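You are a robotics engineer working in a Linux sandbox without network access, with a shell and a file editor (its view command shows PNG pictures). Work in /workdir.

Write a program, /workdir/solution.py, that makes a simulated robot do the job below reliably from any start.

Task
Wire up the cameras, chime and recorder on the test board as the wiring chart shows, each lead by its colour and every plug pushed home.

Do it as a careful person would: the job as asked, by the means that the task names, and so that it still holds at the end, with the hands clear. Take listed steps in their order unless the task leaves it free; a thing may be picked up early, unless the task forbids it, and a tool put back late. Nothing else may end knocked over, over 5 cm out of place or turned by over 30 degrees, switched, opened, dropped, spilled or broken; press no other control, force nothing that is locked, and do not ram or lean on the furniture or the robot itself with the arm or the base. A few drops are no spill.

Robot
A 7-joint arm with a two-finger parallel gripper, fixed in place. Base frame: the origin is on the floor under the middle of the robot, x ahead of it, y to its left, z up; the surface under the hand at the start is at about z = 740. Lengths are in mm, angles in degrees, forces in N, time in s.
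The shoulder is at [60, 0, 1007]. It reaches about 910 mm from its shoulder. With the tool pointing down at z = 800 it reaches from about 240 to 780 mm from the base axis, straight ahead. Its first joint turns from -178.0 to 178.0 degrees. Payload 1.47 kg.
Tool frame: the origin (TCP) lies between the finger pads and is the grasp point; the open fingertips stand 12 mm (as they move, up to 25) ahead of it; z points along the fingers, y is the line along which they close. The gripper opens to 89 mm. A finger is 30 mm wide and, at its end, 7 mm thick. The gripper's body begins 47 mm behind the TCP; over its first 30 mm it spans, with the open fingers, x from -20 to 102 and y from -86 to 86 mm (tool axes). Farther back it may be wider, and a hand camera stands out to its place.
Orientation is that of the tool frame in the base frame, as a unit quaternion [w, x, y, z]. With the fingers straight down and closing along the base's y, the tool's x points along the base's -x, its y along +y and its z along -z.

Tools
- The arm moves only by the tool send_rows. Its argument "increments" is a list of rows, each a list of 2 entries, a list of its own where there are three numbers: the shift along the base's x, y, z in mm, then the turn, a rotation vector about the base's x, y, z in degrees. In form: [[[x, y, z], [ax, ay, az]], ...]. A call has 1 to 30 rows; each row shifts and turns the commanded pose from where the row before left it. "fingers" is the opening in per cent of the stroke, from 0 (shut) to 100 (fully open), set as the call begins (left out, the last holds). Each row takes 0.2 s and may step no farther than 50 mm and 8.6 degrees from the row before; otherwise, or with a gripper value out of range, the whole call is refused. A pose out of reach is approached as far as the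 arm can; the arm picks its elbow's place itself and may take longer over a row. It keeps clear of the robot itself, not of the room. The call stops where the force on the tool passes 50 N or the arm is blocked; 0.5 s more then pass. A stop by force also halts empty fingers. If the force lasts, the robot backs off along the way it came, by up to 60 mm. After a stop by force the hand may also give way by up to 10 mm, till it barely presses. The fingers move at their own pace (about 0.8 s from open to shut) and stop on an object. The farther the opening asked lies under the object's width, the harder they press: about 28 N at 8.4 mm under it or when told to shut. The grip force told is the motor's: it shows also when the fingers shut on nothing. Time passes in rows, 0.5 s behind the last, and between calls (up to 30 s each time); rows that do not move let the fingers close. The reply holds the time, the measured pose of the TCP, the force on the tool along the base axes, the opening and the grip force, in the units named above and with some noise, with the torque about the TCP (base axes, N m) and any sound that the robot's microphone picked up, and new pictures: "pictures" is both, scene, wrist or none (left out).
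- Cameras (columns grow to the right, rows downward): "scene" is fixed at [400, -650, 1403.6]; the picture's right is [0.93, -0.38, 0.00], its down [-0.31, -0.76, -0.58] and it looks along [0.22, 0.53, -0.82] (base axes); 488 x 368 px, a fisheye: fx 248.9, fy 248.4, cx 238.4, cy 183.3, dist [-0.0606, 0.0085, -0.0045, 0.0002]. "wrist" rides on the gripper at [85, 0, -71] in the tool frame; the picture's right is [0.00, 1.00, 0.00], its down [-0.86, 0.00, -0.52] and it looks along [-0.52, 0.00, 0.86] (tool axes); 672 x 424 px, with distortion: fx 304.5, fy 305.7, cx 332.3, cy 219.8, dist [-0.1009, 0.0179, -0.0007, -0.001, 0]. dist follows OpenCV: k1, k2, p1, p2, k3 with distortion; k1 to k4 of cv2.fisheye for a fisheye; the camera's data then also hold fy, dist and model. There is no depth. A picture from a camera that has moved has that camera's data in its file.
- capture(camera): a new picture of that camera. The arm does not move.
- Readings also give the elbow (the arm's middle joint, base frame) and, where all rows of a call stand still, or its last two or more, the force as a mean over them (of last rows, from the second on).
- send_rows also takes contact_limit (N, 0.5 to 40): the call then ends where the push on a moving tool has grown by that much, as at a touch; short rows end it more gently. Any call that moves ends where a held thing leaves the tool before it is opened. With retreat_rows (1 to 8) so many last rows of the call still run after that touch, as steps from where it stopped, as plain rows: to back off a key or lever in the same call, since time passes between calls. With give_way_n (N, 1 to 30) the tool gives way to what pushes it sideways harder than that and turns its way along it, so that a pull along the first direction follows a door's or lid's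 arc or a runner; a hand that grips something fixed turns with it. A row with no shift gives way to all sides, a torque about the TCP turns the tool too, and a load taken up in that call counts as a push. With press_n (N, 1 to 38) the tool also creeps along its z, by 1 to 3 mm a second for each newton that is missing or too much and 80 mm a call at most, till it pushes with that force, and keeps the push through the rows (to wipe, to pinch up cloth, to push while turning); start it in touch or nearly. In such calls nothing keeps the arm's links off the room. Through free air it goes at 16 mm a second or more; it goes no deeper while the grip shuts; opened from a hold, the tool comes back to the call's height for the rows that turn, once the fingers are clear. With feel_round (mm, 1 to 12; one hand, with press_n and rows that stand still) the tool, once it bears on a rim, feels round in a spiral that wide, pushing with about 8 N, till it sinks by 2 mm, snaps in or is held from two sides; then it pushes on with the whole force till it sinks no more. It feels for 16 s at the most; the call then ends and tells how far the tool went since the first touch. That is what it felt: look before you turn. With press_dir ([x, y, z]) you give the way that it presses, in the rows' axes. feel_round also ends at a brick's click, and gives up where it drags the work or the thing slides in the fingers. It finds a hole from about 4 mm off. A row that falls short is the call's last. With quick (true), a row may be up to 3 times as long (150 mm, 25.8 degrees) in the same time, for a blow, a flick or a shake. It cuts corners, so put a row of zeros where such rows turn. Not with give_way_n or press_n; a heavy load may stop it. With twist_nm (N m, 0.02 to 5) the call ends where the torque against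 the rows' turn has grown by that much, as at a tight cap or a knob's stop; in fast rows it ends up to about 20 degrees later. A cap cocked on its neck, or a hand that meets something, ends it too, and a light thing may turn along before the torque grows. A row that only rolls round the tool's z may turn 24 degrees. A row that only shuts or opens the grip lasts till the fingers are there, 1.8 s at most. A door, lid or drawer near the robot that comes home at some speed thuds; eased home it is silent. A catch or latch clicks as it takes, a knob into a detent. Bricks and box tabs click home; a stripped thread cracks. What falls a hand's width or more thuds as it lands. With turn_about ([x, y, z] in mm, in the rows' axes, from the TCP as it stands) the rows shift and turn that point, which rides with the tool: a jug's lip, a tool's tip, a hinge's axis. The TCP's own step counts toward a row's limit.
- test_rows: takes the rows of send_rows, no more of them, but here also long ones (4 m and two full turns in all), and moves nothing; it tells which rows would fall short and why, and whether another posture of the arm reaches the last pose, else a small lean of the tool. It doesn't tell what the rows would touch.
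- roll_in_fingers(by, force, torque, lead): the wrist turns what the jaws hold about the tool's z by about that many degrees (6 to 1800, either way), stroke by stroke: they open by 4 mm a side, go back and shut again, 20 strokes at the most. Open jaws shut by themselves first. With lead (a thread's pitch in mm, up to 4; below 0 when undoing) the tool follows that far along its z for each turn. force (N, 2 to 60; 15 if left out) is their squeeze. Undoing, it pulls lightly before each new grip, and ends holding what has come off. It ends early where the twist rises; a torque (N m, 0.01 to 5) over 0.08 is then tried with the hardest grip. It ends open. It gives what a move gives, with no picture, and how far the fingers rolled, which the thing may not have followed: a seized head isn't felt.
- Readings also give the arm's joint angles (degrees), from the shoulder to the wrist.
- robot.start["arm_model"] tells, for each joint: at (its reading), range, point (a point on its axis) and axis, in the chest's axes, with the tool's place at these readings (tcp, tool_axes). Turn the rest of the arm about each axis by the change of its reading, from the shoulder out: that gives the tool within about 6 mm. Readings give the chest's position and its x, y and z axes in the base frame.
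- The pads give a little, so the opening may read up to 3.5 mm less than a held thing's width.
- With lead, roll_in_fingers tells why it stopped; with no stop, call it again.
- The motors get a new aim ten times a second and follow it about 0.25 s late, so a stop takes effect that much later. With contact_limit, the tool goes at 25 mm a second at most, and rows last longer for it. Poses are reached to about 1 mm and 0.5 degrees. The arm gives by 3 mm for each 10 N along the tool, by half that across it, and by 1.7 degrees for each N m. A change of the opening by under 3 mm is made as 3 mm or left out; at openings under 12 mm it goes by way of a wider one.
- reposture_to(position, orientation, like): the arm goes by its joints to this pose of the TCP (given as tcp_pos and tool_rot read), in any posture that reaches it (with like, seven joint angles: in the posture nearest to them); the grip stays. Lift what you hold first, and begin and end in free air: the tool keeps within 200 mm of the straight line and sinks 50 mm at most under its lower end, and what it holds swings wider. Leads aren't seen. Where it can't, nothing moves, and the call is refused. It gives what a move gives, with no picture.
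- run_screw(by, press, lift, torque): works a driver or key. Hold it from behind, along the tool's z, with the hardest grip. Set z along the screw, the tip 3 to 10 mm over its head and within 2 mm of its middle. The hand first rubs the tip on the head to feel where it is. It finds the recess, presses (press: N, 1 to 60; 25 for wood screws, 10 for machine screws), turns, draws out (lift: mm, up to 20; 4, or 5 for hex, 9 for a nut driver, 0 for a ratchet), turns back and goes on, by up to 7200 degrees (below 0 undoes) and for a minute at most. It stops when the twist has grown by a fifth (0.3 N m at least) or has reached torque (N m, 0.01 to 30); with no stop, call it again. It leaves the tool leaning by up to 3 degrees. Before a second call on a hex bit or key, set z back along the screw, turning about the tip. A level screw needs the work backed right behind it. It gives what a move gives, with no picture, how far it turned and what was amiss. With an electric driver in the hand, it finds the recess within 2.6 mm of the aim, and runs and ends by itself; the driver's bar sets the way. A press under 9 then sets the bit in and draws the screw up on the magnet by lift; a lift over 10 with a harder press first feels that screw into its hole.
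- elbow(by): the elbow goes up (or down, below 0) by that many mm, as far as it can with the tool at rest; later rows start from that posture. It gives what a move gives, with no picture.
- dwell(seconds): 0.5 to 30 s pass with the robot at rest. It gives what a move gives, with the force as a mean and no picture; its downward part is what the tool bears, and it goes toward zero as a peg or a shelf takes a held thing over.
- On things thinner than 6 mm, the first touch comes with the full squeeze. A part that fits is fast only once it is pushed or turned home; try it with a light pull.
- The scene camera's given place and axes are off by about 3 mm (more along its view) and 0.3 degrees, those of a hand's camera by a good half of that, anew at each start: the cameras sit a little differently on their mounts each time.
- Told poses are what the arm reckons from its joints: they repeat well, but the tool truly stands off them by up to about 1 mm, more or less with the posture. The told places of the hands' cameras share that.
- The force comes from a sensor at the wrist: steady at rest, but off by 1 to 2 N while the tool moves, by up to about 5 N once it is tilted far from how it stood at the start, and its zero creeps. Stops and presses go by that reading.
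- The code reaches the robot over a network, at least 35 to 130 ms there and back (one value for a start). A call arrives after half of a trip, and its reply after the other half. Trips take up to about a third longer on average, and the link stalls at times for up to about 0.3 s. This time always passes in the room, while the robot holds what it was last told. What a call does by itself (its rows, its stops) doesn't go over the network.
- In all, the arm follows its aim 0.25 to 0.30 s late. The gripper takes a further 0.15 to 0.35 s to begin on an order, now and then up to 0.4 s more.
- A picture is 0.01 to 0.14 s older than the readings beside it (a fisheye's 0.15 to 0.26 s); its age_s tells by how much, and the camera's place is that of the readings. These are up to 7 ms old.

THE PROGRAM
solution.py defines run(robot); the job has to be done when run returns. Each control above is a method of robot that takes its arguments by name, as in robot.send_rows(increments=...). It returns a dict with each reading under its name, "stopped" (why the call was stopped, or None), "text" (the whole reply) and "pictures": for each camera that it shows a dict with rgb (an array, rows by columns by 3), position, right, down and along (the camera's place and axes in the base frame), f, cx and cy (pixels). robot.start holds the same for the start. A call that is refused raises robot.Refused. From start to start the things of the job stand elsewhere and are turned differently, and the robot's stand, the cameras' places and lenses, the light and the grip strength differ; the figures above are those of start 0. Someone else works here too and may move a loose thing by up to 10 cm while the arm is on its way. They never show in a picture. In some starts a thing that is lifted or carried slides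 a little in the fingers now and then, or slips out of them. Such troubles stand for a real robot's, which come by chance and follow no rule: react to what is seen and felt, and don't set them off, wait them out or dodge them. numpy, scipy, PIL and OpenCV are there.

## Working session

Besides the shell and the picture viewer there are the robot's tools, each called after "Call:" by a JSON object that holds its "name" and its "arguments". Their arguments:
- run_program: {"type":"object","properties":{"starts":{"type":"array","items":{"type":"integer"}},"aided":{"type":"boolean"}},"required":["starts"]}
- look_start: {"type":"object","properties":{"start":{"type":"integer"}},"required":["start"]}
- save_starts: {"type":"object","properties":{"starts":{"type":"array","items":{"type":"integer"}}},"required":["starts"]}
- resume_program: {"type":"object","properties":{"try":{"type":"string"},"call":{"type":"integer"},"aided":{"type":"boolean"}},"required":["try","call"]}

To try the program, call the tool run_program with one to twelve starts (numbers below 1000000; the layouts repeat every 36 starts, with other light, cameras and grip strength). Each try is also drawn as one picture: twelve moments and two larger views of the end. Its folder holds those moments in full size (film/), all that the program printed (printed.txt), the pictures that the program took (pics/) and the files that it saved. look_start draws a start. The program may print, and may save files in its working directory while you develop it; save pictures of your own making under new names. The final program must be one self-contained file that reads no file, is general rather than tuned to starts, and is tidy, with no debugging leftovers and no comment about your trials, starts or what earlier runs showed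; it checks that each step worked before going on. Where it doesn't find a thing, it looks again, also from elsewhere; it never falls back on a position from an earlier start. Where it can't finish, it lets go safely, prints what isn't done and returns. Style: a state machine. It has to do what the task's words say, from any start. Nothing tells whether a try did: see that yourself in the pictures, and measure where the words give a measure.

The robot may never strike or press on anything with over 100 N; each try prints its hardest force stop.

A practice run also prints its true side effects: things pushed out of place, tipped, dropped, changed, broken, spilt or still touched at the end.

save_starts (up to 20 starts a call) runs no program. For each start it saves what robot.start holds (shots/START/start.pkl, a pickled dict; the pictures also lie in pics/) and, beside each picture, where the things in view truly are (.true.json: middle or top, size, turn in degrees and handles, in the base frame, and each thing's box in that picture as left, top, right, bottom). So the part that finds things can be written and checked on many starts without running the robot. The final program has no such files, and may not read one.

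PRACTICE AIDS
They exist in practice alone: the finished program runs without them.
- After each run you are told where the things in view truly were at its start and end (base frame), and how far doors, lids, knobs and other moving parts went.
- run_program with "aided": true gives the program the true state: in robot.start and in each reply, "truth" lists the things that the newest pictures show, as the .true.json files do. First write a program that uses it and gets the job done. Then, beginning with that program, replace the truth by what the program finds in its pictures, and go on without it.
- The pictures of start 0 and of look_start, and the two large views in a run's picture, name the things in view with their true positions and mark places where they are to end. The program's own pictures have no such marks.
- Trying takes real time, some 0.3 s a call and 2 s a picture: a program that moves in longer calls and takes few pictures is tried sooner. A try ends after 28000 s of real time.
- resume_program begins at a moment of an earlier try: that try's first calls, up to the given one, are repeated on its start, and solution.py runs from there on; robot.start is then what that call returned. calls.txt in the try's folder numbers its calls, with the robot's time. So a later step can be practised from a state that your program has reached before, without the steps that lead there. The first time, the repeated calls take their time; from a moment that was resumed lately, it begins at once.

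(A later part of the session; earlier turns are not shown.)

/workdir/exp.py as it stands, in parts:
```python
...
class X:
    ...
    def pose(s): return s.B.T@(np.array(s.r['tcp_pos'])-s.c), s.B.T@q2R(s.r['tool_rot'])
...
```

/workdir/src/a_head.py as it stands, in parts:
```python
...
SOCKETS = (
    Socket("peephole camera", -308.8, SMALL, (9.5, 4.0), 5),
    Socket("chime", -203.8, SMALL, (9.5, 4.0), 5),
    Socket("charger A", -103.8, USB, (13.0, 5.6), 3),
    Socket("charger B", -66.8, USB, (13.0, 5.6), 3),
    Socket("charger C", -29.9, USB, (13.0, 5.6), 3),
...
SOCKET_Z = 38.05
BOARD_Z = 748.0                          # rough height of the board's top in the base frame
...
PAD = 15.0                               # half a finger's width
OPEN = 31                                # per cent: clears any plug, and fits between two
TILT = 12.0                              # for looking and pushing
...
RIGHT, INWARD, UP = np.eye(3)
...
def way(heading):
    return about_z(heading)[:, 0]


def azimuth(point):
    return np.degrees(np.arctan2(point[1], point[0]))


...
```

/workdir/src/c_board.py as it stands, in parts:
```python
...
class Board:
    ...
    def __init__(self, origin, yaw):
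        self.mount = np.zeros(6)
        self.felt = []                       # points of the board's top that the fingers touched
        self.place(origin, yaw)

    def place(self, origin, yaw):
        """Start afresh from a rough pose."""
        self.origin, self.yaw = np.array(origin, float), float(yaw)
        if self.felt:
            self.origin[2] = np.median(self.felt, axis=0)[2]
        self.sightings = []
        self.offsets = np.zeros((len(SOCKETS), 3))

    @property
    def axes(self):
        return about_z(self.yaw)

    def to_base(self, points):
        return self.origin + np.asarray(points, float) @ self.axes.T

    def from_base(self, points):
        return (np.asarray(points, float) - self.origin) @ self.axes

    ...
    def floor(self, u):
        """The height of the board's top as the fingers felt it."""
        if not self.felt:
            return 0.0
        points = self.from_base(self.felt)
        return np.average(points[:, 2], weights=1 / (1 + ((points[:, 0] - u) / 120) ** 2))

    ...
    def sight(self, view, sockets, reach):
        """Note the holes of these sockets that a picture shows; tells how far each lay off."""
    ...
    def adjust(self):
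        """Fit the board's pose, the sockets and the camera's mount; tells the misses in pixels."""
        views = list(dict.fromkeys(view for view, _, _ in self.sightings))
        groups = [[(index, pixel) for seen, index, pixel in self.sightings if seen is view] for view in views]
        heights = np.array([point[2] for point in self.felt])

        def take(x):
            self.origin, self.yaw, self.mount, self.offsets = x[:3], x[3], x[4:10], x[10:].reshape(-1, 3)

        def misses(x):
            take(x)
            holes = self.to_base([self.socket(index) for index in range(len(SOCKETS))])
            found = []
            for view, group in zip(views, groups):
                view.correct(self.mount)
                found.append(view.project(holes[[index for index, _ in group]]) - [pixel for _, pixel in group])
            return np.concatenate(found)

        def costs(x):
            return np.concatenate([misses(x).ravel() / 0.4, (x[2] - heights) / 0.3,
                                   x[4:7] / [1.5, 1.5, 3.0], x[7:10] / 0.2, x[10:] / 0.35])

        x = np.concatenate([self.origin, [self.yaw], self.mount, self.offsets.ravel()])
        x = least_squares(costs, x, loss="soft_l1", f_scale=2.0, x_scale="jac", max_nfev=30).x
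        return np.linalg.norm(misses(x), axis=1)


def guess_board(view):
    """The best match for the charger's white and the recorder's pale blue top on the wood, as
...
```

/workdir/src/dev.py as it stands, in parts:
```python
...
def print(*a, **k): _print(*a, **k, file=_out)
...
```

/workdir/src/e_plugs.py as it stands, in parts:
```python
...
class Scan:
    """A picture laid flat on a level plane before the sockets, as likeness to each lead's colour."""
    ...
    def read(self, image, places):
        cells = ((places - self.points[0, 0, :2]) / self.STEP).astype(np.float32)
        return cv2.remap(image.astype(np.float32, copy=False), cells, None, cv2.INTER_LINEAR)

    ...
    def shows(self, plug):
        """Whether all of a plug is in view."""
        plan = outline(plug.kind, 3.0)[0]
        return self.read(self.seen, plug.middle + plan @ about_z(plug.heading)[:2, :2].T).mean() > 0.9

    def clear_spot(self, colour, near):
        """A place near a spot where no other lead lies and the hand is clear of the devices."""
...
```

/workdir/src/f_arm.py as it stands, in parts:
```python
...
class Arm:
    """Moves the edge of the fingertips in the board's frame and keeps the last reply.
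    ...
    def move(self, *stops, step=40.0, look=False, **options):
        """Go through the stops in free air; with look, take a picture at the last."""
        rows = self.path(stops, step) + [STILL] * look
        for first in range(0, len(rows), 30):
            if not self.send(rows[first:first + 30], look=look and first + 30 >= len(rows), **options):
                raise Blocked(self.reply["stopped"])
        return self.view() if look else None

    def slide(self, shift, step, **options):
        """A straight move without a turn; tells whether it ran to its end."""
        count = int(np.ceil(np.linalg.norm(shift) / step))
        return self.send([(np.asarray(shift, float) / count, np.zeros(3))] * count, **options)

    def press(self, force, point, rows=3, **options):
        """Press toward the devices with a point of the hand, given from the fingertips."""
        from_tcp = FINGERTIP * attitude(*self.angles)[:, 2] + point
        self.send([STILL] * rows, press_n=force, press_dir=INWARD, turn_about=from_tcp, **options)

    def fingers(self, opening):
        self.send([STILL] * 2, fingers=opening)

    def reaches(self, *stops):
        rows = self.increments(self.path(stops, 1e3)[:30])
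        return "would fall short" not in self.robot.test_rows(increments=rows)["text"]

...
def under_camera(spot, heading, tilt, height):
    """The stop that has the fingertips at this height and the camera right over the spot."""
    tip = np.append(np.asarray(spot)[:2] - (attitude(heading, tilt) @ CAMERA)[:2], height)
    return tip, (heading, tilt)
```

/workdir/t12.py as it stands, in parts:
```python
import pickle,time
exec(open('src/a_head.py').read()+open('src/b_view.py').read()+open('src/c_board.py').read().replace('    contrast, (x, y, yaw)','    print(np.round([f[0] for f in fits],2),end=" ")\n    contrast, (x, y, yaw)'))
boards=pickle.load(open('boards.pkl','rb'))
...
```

```bash
cd /workdir && python - <<'E'
s=open('src/c_board.py').read()
s=s.replace('''        self.felt = []                       # points of the board's top that the fingers touched
        self.place(origin, yaw)
''','''        self.mount_spread = np.array([1.5, 1.5, 3.0, 0.2, 0.2, 0.2])
        self.felt = []                       # points of the board's top that the fingers touched
        self.sightings = []
        self.place(origin, yaw)
''')
s=s.replace('''        """Start afresh from a rough pose."""
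''','''        """Start afresh from a rough pose; what is known of the camera's mount stays."""
        if len(self.sightings) >= len(SOCKETS):
            self.mount_spread = np.array([0.3, 0.3, 0.5, 0.05, 0.05, 0.05])
''')
s=s.replace('''        self.sightings = []
        self.offsets = np.zeros((len(SOCKETS), 3))
''','''        self.sightings = []
        self.offsets = np.zeros((len(SOCKETS), 3))
        self.expected = self.unknowns()

    def unknowns(self):
        return np.concatenate([self.origin, [self.yaw], self.mount, self.offsets.ravel()])
''')
i=s.index("        def costs(x)");j=s.index("        return np.linalg.norm(misses(x), axis=1)")
s=s[:i]+'''        def costs(x):
            return np.concatenate([misses(x).ravel() / 0.4, (x[2] - heights) / 0.3, (x - self.expected) / spread])

        x = least_squares(costs, self.unknowns(), loss="soft_l1", f_scale=2.0, x_scale="jac", max_nfev=30).x
'''+s[j:]
s=s.replace('''        heights = np.array([point[2] for point in self.felt])
''','''        heights = np.array([point[2] for point in self.felt])
        spread = np.concatenate([[8.0, 8.0, 3.0, 0.7], self.mount_spread, np.full(self.offsets.size, 0.35)])
''')
open('src/c_board.py','w').write(s)
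E
cat > src/g_job.py <<'E'
# ---------------------------------------------------------------- the job

class State(Enum):
    FIND_BOARD = auto()
    BRACE = auto()
    SURVEY = auto()
    READ_CHART = auto()
    SEARCH = auto()
    HOVER = auto()
    GRASP = auto()
    INSERT = auto()
    CHECK = auto()
    RESEAT = auto()
    LAY_DOWN = auto()
    RESIGHT = auto()
    RECOVER = auto()
    INSPECT = auto()
    FINISH = auto()
    DONE = auto()


MOST_VISITS = {State.FIND_BOARD: 6, State.HOVER: 80, State.INSPECT: 5, State.RECOVER: 15}
MOST_GRASPS = 6                          # for one socket
RESCUE_TILT = 22.0                       # keeps the camera off the devices when a plug lies close before them
HOME_GAP = 1.8                           # a plug that stands out farther than this is not home

Hold = namedtuple("Hold", "tilt behind above")      # the fingertips, from the front and underside of a plug's body


def hold_at(tilt):
    """The pads end just short of the body's front, and their rear corners touch the board."""
    return Hold(tilt, 2.5 + PAD * np.cos(np.radians(tilt)), PAD * np.sin(np.radians(tilt)))


class Job:
    """Each state is the method of its name, which returns the next state."""

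    def __init__(self, robot):
        self.robot, self.arm = robot, Arm(robot)
        self.board = self.arm.board
        self.surveyed = False
        self.wiring = None                   # the lead's colour for each socket
        self.wired = set()                   # sockets whose plug is home
        self.loose = {colour: [] for colour in INKS}     # plugs last seen lying on the board
        self.grasps, self.reseats, self.sweeps = Counter(), Counter(), Counter()
        self.colour = self.plug = self.scan = None       # the lead in work, its plug, the look at that
        self.socket = self.hold = self.gap = None
        self.gripping = False

    def run(self):
        state, visits = State.FIND_BOARD, Counter()
        while state is not State.DONE:
            visits[state] += 1
            if visits[state] > MOST_VISITS.get(state, np.inf):
                state = State.FINISH
            try:
                state = getattr(self, state.name.lower())()
            except (Blocked, self.robot.Refused) as trouble:
                print(f"Stopped in {state.name}: {trouble}")
                state = State.DONE if state is State.FINISH else State.RECOVER
        if self.empty():
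            print("Not done: no plug is home in", ", ".join(SOCKETS[index].name for index in self.empty()))
        else:
            print("All ten plugs are home.")

    def empty(self):
        return [index for index in range(len(SOCKETS)) if index not in self.wired]

    def wanted(self, colour):
        """The sockets that still wait for a plug of this lead."""
        return [index for index in self.empty() if self.wiring[index] == colour and self.grasps[index] < MOST_GRASPS]

    def holding(self):
        return self.gripping and abs(self.arm.width - SOCKETS[self.socket].kind.width) < 1.6

    def let_go(self):
        self.gripping = False
        self.arm.fingers(OPEN)

    # ------------------------------------------------------------ the board and the chart

    def look_over(self):
        """Look at the board from above its middle and take its pose from that."""
        found = find_board(self.arm.move(under_camera([0, -70], 90, 31, 350), look=True))
        if found:
            self.board.place(*found)
        return bool(found)

    def find_board(self):
        """Look down from high up, at the likeliest bearing and then to both sides of it."""
        arm, board = self.arm, self.board
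        self.surveyed = False
        bearing = azimuth(board.origin if board.felt else guess_board(arm.view())[1])
        for turn in (0, 35, -35, 70, -70, 15, -15):
            place = board.from_base(470 * way(bearing + turn) + (BOARD_Z + 380) * UP)
            found = find_board(arm.move((place, (bearing + turn - board.yaw, 36)), look=True, fingers=0))
            if found:
                board.place(*found)
                if self.look_over():
                    return State.BRACE
        return State.FINISH

    def brace(self):
        """The board lies loose and would slide under a plug's push: ease it back till it bears
        on the chart's stand, at its middle and toward both ends.  Feel its height on the way."""
        arm, board, angles = self.arm, self.board, (90, TILT)
        bare = not board.felt                # no lead hangs before the devices yet
        for push, near in enumerate((-30, 230, -200)):
            u = min((SOCKETS[index].u for index in self.empty()), key=lambda place: abs(place - near))
            arm.move(([u, -45, 70], angles), fingers=OPEN if bare else 0)
            if bare:
                arm.move(([u, -45, 14], angles), step=20)
                if not arm.slide(-22 * UP, 2, contact_limit=3):
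                    board.felt.append(board.to_base(arm.tip - hold_at(TILT).above * UP))
            arm.move(([u, -35, 18], angles), step=15)
            arm.slide(120 * INWARD, 4.01, contact_limit=22)
            arm.press(30, PAD * INWARD, rows=8)
            face = arm.tip[1] + PAD
            arm.move((arm.tip - 30 * INWARD, angles), (arm.tip + [0, -45, 55], angles))
            if push == 0:
                board.origin = board.to_base(face * INWARD)
        return State.SURVEY if self.look_over() else State.FIND_BOARD

    def survey(self):
        """Sight the sockets' holes from both sides, which also tells how the camera sits."""
        board = self.board
        for u, heading in ((-205, 0), (35, 0), (245, 0), (235, 180), (20, 180), (-225, 180)):
            view = self.arm.move(([u, -120, 70], (heading, TILT)), look=True, fingers=OPEN)
            board.sight(view, self.empty(), 12)
        sighted = {index for _, index, _ in board.sightings}
        self.surveyed = len(sighted) > len(self.empty()) / 2 and np.median(board.adjust()) < 1.0
        self.loose = {colour: [] for colour in INKS}
        return State.READ_CHART if self.surveyed else State.FIND_BOARD

    def read_chart(self):
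        for stop in (([30, -130, 260], (180, 28, -38)), ([60, -150, 250], (180, 28, -38)),
                     ([10, -170, 280], (180, 31, -40))):
            if self.wiring is None:
                self.wiring = read_chart(self.arm.move(stop, look=True, fingers=0), self.board)
        return State.SEARCH if self.wiring else State.FINISH

    def resight(self):
        """After a mishap, make sure that the socket is still where it was."""
        board, u = self.board, SOCKETS[self.socket].u
        misses = []
        for shift, heading in ((60, 180), (-60, 0)):
            view = self.arm.move(([u + shift, -120, 70], (heading, TILT)), look=True, fingers=OPEN)
            misses += board.sight(view, self.empty(), 12)
        if not misses or np.median(misses) > 2.0:
            return State.FIND_BOARD
        board.adjust()
        return State.SEARCH

    # ------------------------------------------------------------ finding a plug

    def note_plugs(self, view, colours):
        """Bring the list of loose plugs up to date with a picture."""
        scan, camera = Scan(view, self.board, 5.0), self.board.from_base(view.place)
        seats = [self.board.socket(index) - 13 * INWARD for index in self.wired]
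        taken = [(camera + (seat - camera) * (camera[2] - 5.0) / (camera[2] - seat[2]))[:2] for seat in seats]
        for colour in colours:
            kinds = {socket.kind for socket, its in zip(SOCKETS, self.wiring) if its == colour}
            found = [plug for plug in scan.plugs(colour, kinds)
                     if scan.shows(plug) and all(np.linalg.norm(plug.middle - place) > 18 for place in taken)]
            self.loose[colour] = found + [plug for plug in self.loose[colour] if not scan.shows(plug)]
        return scan

    def sweep(self, colours):
        """Look along the whole board for the plugs of these leads."""
        stops = [(-330, 180), (-200, 180), (-70, 180), (100, 0), (230, 0), (345, 0)]
        shift = 35 * self.sweeps[self.colour]
        for u, heading in stops if self.arm.tip[0] < 0 else stops[::-1]:
            spot = [u - np.sign(u) * shift, -125]
            self.note_plugs(self.arm.move(under_camera(spot, heading, TILT, 170 - shift), look=True), colours)

    def choose(self, colours):
        """The plug to take next: of the lead in work, else of the one nearest to the devices."""
        plugs = [(colour, plug) for colour in colours for plug in self.loose[colour]]
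        return max(plugs, key=lambda pair: (pair[0] == self.colour, pair[1].score > 0.78, pair[1].middle[1]))

    def search(self):
        colours = [colour for colour in INKS if self.wanted(colour) and (self.loose[colour] or self.sweeps[colour] < 3)]
        if not colours:
            return State.INSPECT
        unseen = [colour for colour in colours if not self.loose[colour]]
        if unseen:
            self.sweep(colours)
            self.sweeps.update(unseen)
            return State.SEARCH
        self.colour, self.plug = self.choose(colours)
        return State.HOVER

    def socket_for(self, plug):
        return max((index for index in self.wanted(self.colour) if SOCKETS[index].kind is plug.kind), default=None)

    def hover(self):
        """Look at the plug from right above it; the holes in the picture show if the board stayed."""
        guess, board = self.plug, self.board
        tip, angles = under_camera(guess.middle, np.clip(guess.heading, 0, 180), TILT, 60)
        tip[1] = min(tip[1], -40)
        view = self.arm.move((tip, angles), look=True, fingers=OPEN)
        misses = board.sight(view, self.empty(), 12)
        if misses and min(misses) > 2.5:
            return State.FIND_BOARD
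        self.loose[self.colour] = [plug for plug in self.loose[self.colour] if plug is not guess]
        self.scan = self.note_plugs(view, [self.colour])
        for plug in list(self.loose[self.colour]):
            if np.linalg.norm(plug.middle - guess.middle) < 14:
                self.loose[self.colour] = [other for other in self.loose[self.colour] if other is not plug]
                socket = self.socket_for(plug)
                if socket is not None and plug.score > (0.8 if plug.middle[1] > -35 else 0.72):
                    self.plug, self.socket = plug, socket
                    return State.GRASP
        return State.SEARCH

    # ------------------------------------------------------------ plugging in

    def seat(self, hold):
        """Where the fingertips are when the plug that they hold is home."""
        u, v, _ = self.board.socket(self.socket)
        height = self.board.floor(u) + SOCKET_Z - SOCKETS[self.socket].kind.height / 2
        return np.array([u, v - hold.behind, height + hold.above])

    def best_hold(self):
        """The most upright hold, which has the most of the pads on the plug, that reaches the socket."""
        for tilt in range(SOCKETS[self.socket].tilt, 23):
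            if self.arm.reaches((self.seat(hold_at(tilt)) + 10 * INWARD, (90, tilt))):
                break
        return hold_at(tilt)

    def grasp(self):
        """Set the fingers down on the board beside the plug, so that its height in them is known."""
        arm, board, plug = self.arm, self.board, self.plug
        self.grasps[self.socket] += 1
        self.sweeps[self.colour] = 0
        ahead = way(plug.heading)
        cramped = plug.middle[1] + 105 * ahead[1] + 45 * abs(ahead[0]) > 0
        self.hold = hold = hold_at(RESCUE_TILT) if cramped else self.best_hold()
        angles = (plug.heading, hold.tilt)
        tip = np.append(plug.middle, board.floor(plug.middle[0]) + hold.above) + (plug.kind.body / 2 - hold.behind) * ahead
        arm.move((np.append(tip[:2], 55), angles), (tip + 8 * UP, angles), step=25)
        arm.slide(-16 * UP, 2, contact_limit=3)
        bare = abs(arm.tip[2] - tip[2]) < 2.2            # and not on a cable, or off the board's edge
        if bare:
            board.felt.append(board.to_base(arm.tip - hold.above * UP))
        arm.fingers(0)
        self.gripping = True
        if not self.holding():
            self.let_go()
            arm.move((arm.tip + 55 * UP, angles), step=25)
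            return State.SEARCH
        arm.move((arm.tip + 45 * UP, angles), step=15)
        return State.INSERT if bare and not cramped else State.LAY_DOWN

    def push(self, attempt):
        """Feel for the hole and press the plug into it; tells whether it snapped home."""
        self.arm.heard = ""
        tip = (self.hold.behind + SOCKETS[self.socket].kind.nose) * INWARD
        self.arm.press(22 + 3 * attempt, tip, feel_round=3)
        return "snap" in self.arm.heard

    def insert(self):
        arm, seat, angles = self.arm, self.seat(self.hold), (90, self.hold.tilt)
        before = seat - (SOCKETS[self.socket].kind.nose + 3) * INWARD
        arm.move(([seat[0], -100, seat[2] + 10], angles), step=25)
        arm.move((before - 9 * INWARD, angles), (before, angles), step=5, contact_limit=8)
        for attempt in range(3):
            if self.push(attempt):
                self.let_go()
                return State.CHECK
            arm.move((np.array([arm.tip[0], before[1] - 9, arm.tip[2]]), angles), step=10)
            if not self.holding():
                return State.RECOVER
            arm.move((before - 9 * INWARD, angles), (before, angles), step=5, contact_limit=8)
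        arm.move((before - 30 * INWARD, angles), step=15)
        return State.LAY_DOWN

    def standing_out(self, view, index):
        """How far the plug in a socket stands out from home, or None if none is seen in it."""
        kind = SOCKETS[index].kind
        home = self.board.socket(index)[:2] - [0, kind.body / 2]
        plug = Scan(view, self.board, SOCKET_Z).fit(self.wiring[index], kind, home, 90)
        aside, gap = home - plug.middle
        return gap if plug.score > 0.62 and abs(aside) < 4 and abs(plug.heading - 90) < 8 and gap < kind.nose else None

    def check(self):
        """With the hand off the plug, see from above that it sits against the device."""
        arm, u = self.arm, SOCKETS[self.socket].u
        if arm.tip[2] < 55:
            arm.move((arm.tip + [0, -5, 40], arm.angles))
        for shift in (0, -15, 15):
            self.gap = self.standing_out(arm.move(under_camera([u + shift, -22], 90, TILT, 75), look=True), self.socket)
            if self.gap is not None:
                break
        if self.gap is not None and self.gap < HOME_GAP:
            self.wired.add(self.socket)
            return State.SEARCH
        self.wired.discard(self.socket)
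        return State.RESEAT if self.gap is not None and self.reseats[self.socket] < 2 else State.RESIGHT

    def reseat(self):
        """Take hold of a plug that stands out of its socket and push it in."""
        arm = self.arm
        self.reseats[self.socket] += 1
        self.hold = self.best_hold()
        tip, angles = self.seat(self.hold) - self.gap * INWARD, (90, self.hold.tilt)
        arm.move((tip + 35 * UP, angles), fingers=OPEN)
        arm.move((tip, angles), step=5, contact_limit=4)
        arm.fingers(0)
        self.gripping = True
        if self.holding():
            self.push(self.reseats[self.socket])
        self.let_go()
        return State.CHECK

    def lay_down(self):
        """Put the held plug on a clear patch of the board, to take it anew."""
        arm = self.arm
        spot = self.scan.clear_spot(self.colour, self.plug.middle)
        angles = (self.plug.heading, self.hold.tilt)
        arm.move((np.append(spot, 45), angles), (np.append(spot, 22), angles), step=20)
        arm.slide(-28 * UP, 2, contact_limit=3)
        self.let_go()
        arm.move((arm.tip + 55 * UP, angles), step=25)
        self.loose[self.colour].append(self.plug._replace(middle=spot))
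        return State.RESIGHT

    def recover(self):
        """Draw back from whatever stopped the hand."""
        arm = self.arm
        if not self.holding():
            self.let_go()
        if arm.tip[1] > -50 and arm.tip[2] < 130:
            arm.slide(-25 * INWARD, 8)
        if arm.tip[2] < 60:
            arm.slide((61 - arm.tip[2]) * UP, 10)
        if self.holding():
            return State.LAY_DOWN
        return State.RESIGHT if self.surveyed and self.socket is not None else State.FIND_BOARD

    # ------------------------------------------------------------ the end

    def inspect(self):
        """Look along the sockets once more: later work may have tugged at a lead."""
        stands = np.array([278, 120, -50, -255])
        for stand in stands:
            view = self.arm.move(under_camera([stand, -22], 90, TILT, 75), look=True)
            for index in sorted(self.wired):
                if stands[np.abs(stands - SOCKETS[index].u).argmin()] == stand:
                    gap = self.standing_out(view, index)
                    if gap is None or gap > HOME_GAP:
                        self.socket = index
                        return State.CHECK
        return State.FINISH

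    def finish(self):
        """Leave nothing in the fingers and take the hand well clear."""
        if self.holding():
            self.lay_down()
        self.let_go()
        tip = self.arm.tip
        if tip[2] < 250:
            self.arm.move((np.append(tip[:2], max(tip[2], 90)), self.arm.angles), ([0, -140, 260], (90, TILT)))
        return State.DONE


E
cat > src/h_run.py <<'E'
def run(robot):
    Job(robot).run()
E
```

```text
(no output)
```

```bash
cd /workdir && ls && wc -l src/* && cat build.sh
```

```text
__pycache__
boards.pkl
build.sh
dv.py
exp.py
kin.py
lib.py
mk.py
mont.py
pics
pl.sh
runs
shots
sm.sh
solution.py
src
start0
t1.py
t10.py
t11.py
t12.py
t13.py
t14.py
t15.py
t16.py
t17.py
t18.py
t19.py
t2.py
t20.py
t21.py
t22.py
t23.py
t24.py
t3.py
t4.py
t5.py
t6.py
t7.py
t8.py
t9.py
tmp
   83 src/a_head.py
   64 src/b_view.py
  153 src/c_board.py
   30 src/d_chart.py
   37 src/dev.py
  108 src/e_plugs.py
  126 src/f_arm.py
   98 src/g_aided.py
  366 src/g_job.py
    2 src/h_run.py
   24 src/x1.py
 1091 total
cd /workdir; cat "$@" > solution.py; python -c "import ast;ast.parse(open('solution.py').read())"
```

```bash
cd /workdir && cat src/a_head.py src/b_view.py src/c_board.py
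```

```text
"""Wire up the test board: five coloured leads, ten plugs, as the wiring chart shows.

Board frame (mm): origin on the board's top, under the line of the sockets; u runs along that
line to the right, v into the sockets, z up.  The hand's attitude is given as a heading (where
the tool's x, and so a held plug's tip, points; 90 = into the sockets), a tilt and a roll.
"""
from collections import Counter, namedtuple
from enum import Enum, auto

import cv2
import numpy as np
from scipy.optimize import least_squares, minimize
from scipy.signal import find_peaks
from scipy.spatial.transform import Rotation

# ---------------------------------------------------------------- the parts

Kind = namedtuple("Kind", "name width height nose body boot nose_width")
USB = Kind("USB", 16.0, 9.0, 9.0, 26.0, 8.0, 12.0)
SMALL = Kind("small USB", 13.0, 8.0, 6.5, 24.0, 8.0, 8.0)
ROUND = Kind("round", 11.0, 11.0, 9.5, 26.5, 8.0, 5.5)
NETWORK = Kind("network", 14.0, 12.0, 13.0, 24.0, 8.0, 11.5)

Socket = namedtuple("Socket", "name u kind hole tilt")      # tilt: lifts the camera over the device
SOCKETS = (
    Socket("peephole camera", -308.8, SMALL, (9.5, 4.0), 5),
    Socket("chime", -203.8, SMALL, (9.5, 4.0), 5),
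    Socket("charger A", -103.8, USB, (13.0, 5.6), 3),
    Socket("charger B", -66.8, USB, (13.0, 5.6), 3),
    Socket("charger C", -29.9, USB, (13.0, 5.6), 3),
    Socket("recorder DC", 51.0, ROUND, (6.5, 6.5), 3),
    Socket("recorder CAM A", 99.0, NETWORK, (12.6, 9.0), 3),
    Socket("recorder CAM B", 143.05, NETWORK, (12.6, 9.0), 3),
    Socket("turret camera", 233.0, NETWORK, (12.6, 9.0), 12),
    Socket("bullet camera", 323.1, NETWORK, (12.6, 9.0), 12),
)
SOCKET_Z = 38.05
BOARD_Z = 748.0                          # rough height of the board's top in the base frame
BOX_Z = 62.0                             # top of the charger and the recorder
CHARGER = (-127.5, -6.0, 0.0, 80.0)      # u from, u to, v from, v to
RECORDER = (27.5, 167.0, 0.0, 80.0)

FINGERTIP = 25.0                         # from the TCP to the edge of the nearly shut fingers
PAD = 15.0                               # half a finger's width
OPEN = 31                                # per cent: clears any plug, and fits between two
TILT = 12.0                              # for looking and pushing
CAMERA = np.array([85.0, 0.0, -71.0 - FINGERTIP])   # from the fingertips, tool axes
RIGHT, INWARD, UP = np.eye(3)
STILL = (np.zeros(3), np.zeros(3))


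def about_z(degrees):
    return Rotation.from_euler("z", degrees, degrees=True).as_matrix()


def way(heading):
    return about_z(heading)[:, 0]


def azimuth(point):
    return np.degrees(np.arctan2(point[1], point[0]))


def attitude(heading, tilt, roll=0.0):
    """The tool's axes: fingers down, tipped toward the heading by tilt, rolled about it."""
    lean = Rotation.from_euler("ZXY", [heading, roll, -tilt], degrees=True).as_matrix()
    return lean @ np.diag([1.0, -1.0, -1.0])


def nearest_turn(angle, reference):
    return reference + (angle - reference + 180.0) % 360.0 - 180.0


def peak(scores):
    """The highest score, its (column, row) to a fraction of a cell, and whether it is inside."""
    _, top, _, (i, j) = cv2.minMaxLoc(scores)
    if not (0 < i < scores.shape[1] - 1 and 0 < j < scores.shape[0] - 1):
        return top, np.array([i, j], float), False
    offsets = [(a - c) / (2 * min(a - 2 * b + c, -1e-9))
               for a, b, c in (scores[j, i - 1:i + 2], scores[j - 1:j + 2, i])]
    return top, np.array([i, j]) + offsets, True


# ---------------------------------------------------------------- pictures

class View:
    """A picture of the hand camera, with the camera's place in the base frame."""

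    def __init__(self, picture):
        self.rgb = np.asarray(picture["rgb"])[..., :3].astype(np.float32)
        self.told_place = np.array(picture["position"], float)
        self.told_axes = np.array([picture["right"], picture["down"], picture["along"]], float).T
        self.lens = (picture["f"], picture["fy"], picture["cx"], picture["cy"], *picture["dist"][:4])
        self.correct(np.zeros(6))

    def correct(self, mount):
        """Allow for how the camera sits on its mount: a shift and a turn in its own axes."""
        self.place = self.told_place + self.told_axes @ mount[:3]
        self.axes = self.told_axes @ Rotation.from_rotvec(mount[3:], degrees=True).as_matrix()

    def slopes(self, points):
        q = (points - self.place) @ self.axes
        depth = np.maximum(q[..., 2], 1.0)
        return q[..., 0] / depth, q[..., 1] / depth

    def project(self, points):
        fx, fy, cx, cy, k1, k2, p1, p2 = self.lens
        x, y = self.slopes(points)
        r2 = np.minimum(x * x + y * y, 4.0)
        gain = 1 + k1 * r2 + k2 * r2 * r2
        return np.stack([fx * (x * gain + 2 * p1 * x * y + p2 * (r2 + 2 * x * x)) + cx,
                         fy * (y * gain + p1 * (r2 + 2 * y * y) + 2 * p2 * x * y) + cy], -1)

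    def sample(self, points):
        """The colours at a grid of points, and which of them are in view, clear of the fingers."""
        pixels = self.project(points).astype(np.float32)
        rows, columns = self.rgb.shape[:2]
        x, y = self.slopes(points)
        fingers = (y > 0.08) & (np.abs(x) < np.maximum(0.24, 1.2 * y)) | (y > 0.62)
        seen = ((pixels >= 0) & (pixels <= [columns - 1, rows - 1])).all(-1) & ~fingers
        colours = cv2.remap(self.rgb, pixels, None, cv2.INTER_CUBIC, borderMode=cv2.BORDER_REPLICATE)
        return np.clip(colours, 0, 255), seen

    def aim(self, z):
        """Where the middle of the picture meets a level plane."""
        return self.place + self.axes[:, 2] * (z - self.place[2]) / self.axes[2, 2]


def grid(middle, across, down, half_across, half_down, step):
    """Points of a plane about its middle, as rows and columns."""
    n, m = int(round(half_across / step)), int(round(half_down / step))
    a, b = np.meshgrid(np.arange(-n, n + 1) * step, np.arange(-m, m + 1) * step)
    return middle + a[..., None] * across + b[..., None] * down


def disc(size):
    return cv2.getStructuringElement(cv2.MORPH_ELLIPSE, (size, size))


def ramp(values, low, high):
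    return np.clip((values - low) / (high - low), 0.0, 1.0)


def blueness(colours):
    return np.log((colours[..., 2] + 10) / (colours[..., 0] + 10))


# ---------------------------------------------------------------- the board

class Board:
    """Where the board and its sockets are, and how the hand camera sits, from all sightings."""

    def __init__(self, origin, yaw):
        self.mount = np.zeros(6)
        self.mount_spread = np.array([1.5, 1.5, 3.0, 0.2, 0.2, 0.2])
        self.felt = []                       # points of the board's top that the fingers touched
        self.sightings = []
        self.place(origin, yaw)

    def place(self, origin, yaw):
        """Start afresh from a rough pose; what is known of the camera's mount stays."""
        if len(self.sightings) >= len(SOCKETS):
            self.mount_spread = np.array([0.3, 0.3, 0.5, 0.05, 0.05, 0.05])
        self.origin, self.yaw = np.array(origin, float), float(yaw)
        if self.felt:
            self.origin[2] = np.median(self.felt, axis=0)[2]
        self.sightings = []
        self.offsets = np.zeros((len(SOCKETS), 3))
        self.expected = self.unknowns()

    def unknowns(self):
        return np.concatenate([self.origin, [self.yaw], self.mount, self.offsets.ravel()])

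    @property
    def axes(self):
        return about_z(self.yaw)

    def to_base(self, points):
        return self.origin + np.asarray(points, float) @ self.axes.T

    def from_base(self, points):
        return (np.asarray(points, float) - self.origin) @ self.axes

    def socket(self, index):
        return self.offsets[index] + [SOCKETS[index].u, 0.0, SOCKET_Z]

    def floor(self, u):
        """The height of the board's top as the fingers felt it."""
        if not self.felt:
            return 0.0
        points = self.from_base(self.felt)
        return np.average(points[:, 2], weights=1 / (1 + ((points[:, 0] - u) / 120) ** 2))

    def find_hole(self, view, index, reach):
        """The middle of a socket's hole, within reach mm of where it should be, or None."""
        step, rim = 0.25, 2.5
        width, height = SOCKETS[index].hole
        middle = self.to_base(self.socket(index))
        across, inward, up = self.axes.T
        ray = middle - view.place
        if ray @ inward < 0.35 * np.linalg.norm(ray) or np.linalg.norm(ray) > 330:
            return None
        plan = grid(np.zeros(2), *np.eye(2), width / 2 + rim, height / 2 + rim, step)
        if not view.sample(middle + plan[..., :1] * across + plan[..., 1:] * up)[1].all():
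            return None
        if SOCKETS[index].kind is ROUND:
            outside = np.linalg.norm(plan, axis=-1) - width / 2
        else:
            outside = (np.abs(plan) - [width / 2, height / 2]).max(-1)
        face, _ = view.sample(grid(middle, across, up, width / 2 + rim + reach, height / 2 + rim + reach, step))
        scores = cv2.matchTemplate(face.mean(-1), np.tanh(outside / 0.7).astype(np.float32), cv2.TM_CCOEFF_NORMED)
        score, cell, inside = peak(scores)
        if score < 0.83 or not inside:
            return None
        du, dz = (cell - (np.array(scores.shape[::-1]) - 1) / 2) * step
        return middle + du * across + dz * up

    def sight(self, view, sockets, reach):
        """Note the holes of these sockets that a picture shows; tells how far each lay off."""
        misses = []
        for index in sockets:
            hole = self.find_hole(view, index, reach)
            if hole is not None:
                self.sightings.append((view, index, view.project(hole)))
                misses.append(np.linalg.norm(self.from_base(hole) - self.socket(index)))
        return misses

    def adjust(self):
        """Fit the board's pose, the sockets and the camera's mount; tells the misses in pixels."""
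        views = list(dict.fromkeys(view for view, _, _ in self.sightings))
        groups = [[(index, pixel) for seen, index, pixel in self.sightings if seen is view] for view in views]
        heights = np.array([point[2] for point in self.felt])
        spread = np.concatenate([[8.0, 8.0, 3.0, 0.7], self.mount_spread, np.full(self.offsets.size, 0.35)])

        def take(x):
            self.origin, self.yaw, self.mount, self.offsets = x[:3], x[3], x[4:10], x[10:].reshape(-1, 3)

        def misses(x):
            take(x)
            holes = self.to_base([self.socket(index) for index in range(len(SOCKETS))])
            found = []
            for view, group in zip(views, groups):
                view.correct(self.mount)
                found.append(view.project(holes[[index for index, _ in group]]) - [pixel for _, pixel in group])
            return np.concatenate(found)

        def costs(x):
            return np.concatenate([misses(x).ravel() / 0.4, (x[2] - heights) / 0.3, (x - self.expected) / spread])

        x = least_squares(costs, self.unknowns(), loss="soft_l1", f_scale=2.0, x_scale="jac", max_nfev=30).x
        return np.linalg.norm(misses(x), axis=1)


def guess_board(view):
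    """The best match for the charger's white and the recorder's pale blue top on the wood, as
    (score, origin, yaw)."""
    step, own = 4.0, np.array([20.0, 10.0, BOX_Z])
    u, v = np.moveaxis(grid(own[:2], *np.eye(2), 168, 88, step), -1, 0)
    model = sum(blue * ((u > u0) & (u < u1) & (v > v0) & (v < v1))
                for blue, (u0, u1, v0, v1) in ((1.0, CHARGER), (1.5, RECORDER))).astype(np.float32)
    middle, guesses = view.aim(BOARD_Z + BOX_Z), []
    for yaw in azimuth(middle) - 90 + np.arange(-72, 73, 4):
        points = grid(middle, way(yaw), way(yaw + 90), 640, 560, step)
        colours, seen = view.sample(points)
        blue = np.clip(blueness(cv2.medianBlur(colours, 3)), -0.5, 0.35)
        blue[~seen | (colours.max(-1) < 60)] = np.median(blue[seen])
        _, score, _, (i, j) = cv2.minMaxLoc(cv2.matchTemplate(blue, model, cv2.TM_CCOEFF_NORMED))
        guesses.append((score, points[j + model.shape[0] // 2, i + model.shape[1] // 2] - about_z(yaw) @ own, yaw))
    return max(guesses, key=lambda guess: guess[0])


def find_board(view):
    """The board's origin and yaw, by the outlines of those two tops, or None."""
    score, origin, yaw = guess_board(view)
    rim, outward = [], []
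    for u0, u1, v0, v1 in (RECORDER, CHARGER):
        corners = np.array([[u0, v0], [u1, v0], [u1, v1], [u0, v1], [u0, v0]])
        for a, b in zip(corners, corners[1:]):
            rim.append(np.linspace(a, b, 22)[1:-1])
            outward.append([np.array([b[1] - a[1], a[0] - b[0]]) / np.linalg.norm(b - a)])
    rim, outward = np.array(rim), np.array(outward)

    def steps(pose, gap):
        """How much the colour changes across each of the eight edges."""
        sides = []
        for shift in (-gap, gap):
            flat = (rim + shift * outward) @ about_z(pose[2])[:2, :2].T + pose[:2]
            sides.append(np.log(view.sample(np.dstack([flat, np.full(flat.shape[:2], BOARD_Z + BOX_Z)]))[0] + 10))
        return np.minimum(np.linalg.norm(sides[0] - sides[1], axis=-1), 0.6).mean(1)

    pose = np.array([origin[0], origin[1], yaw])
    for gap in (5.0, 2.5):
        simplex = pose + np.vstack([np.zeros(3), np.diag([gap, gap, gap / 3])])
        pose = minimize(lambda p: -steps(p, gap).sum(), pose, method="Nelder-Mead",
                        options={"initial_simplex": simplex, "xatol": 0.1, "fatol": 1e-3}).x
    if score < 0.72 or np.sort(steps(pose, 3.0))[2:].mean() < 0.12:
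        return None
    return np.array([pose[0], pose[1], BOARD_Z]), pose[2]
```

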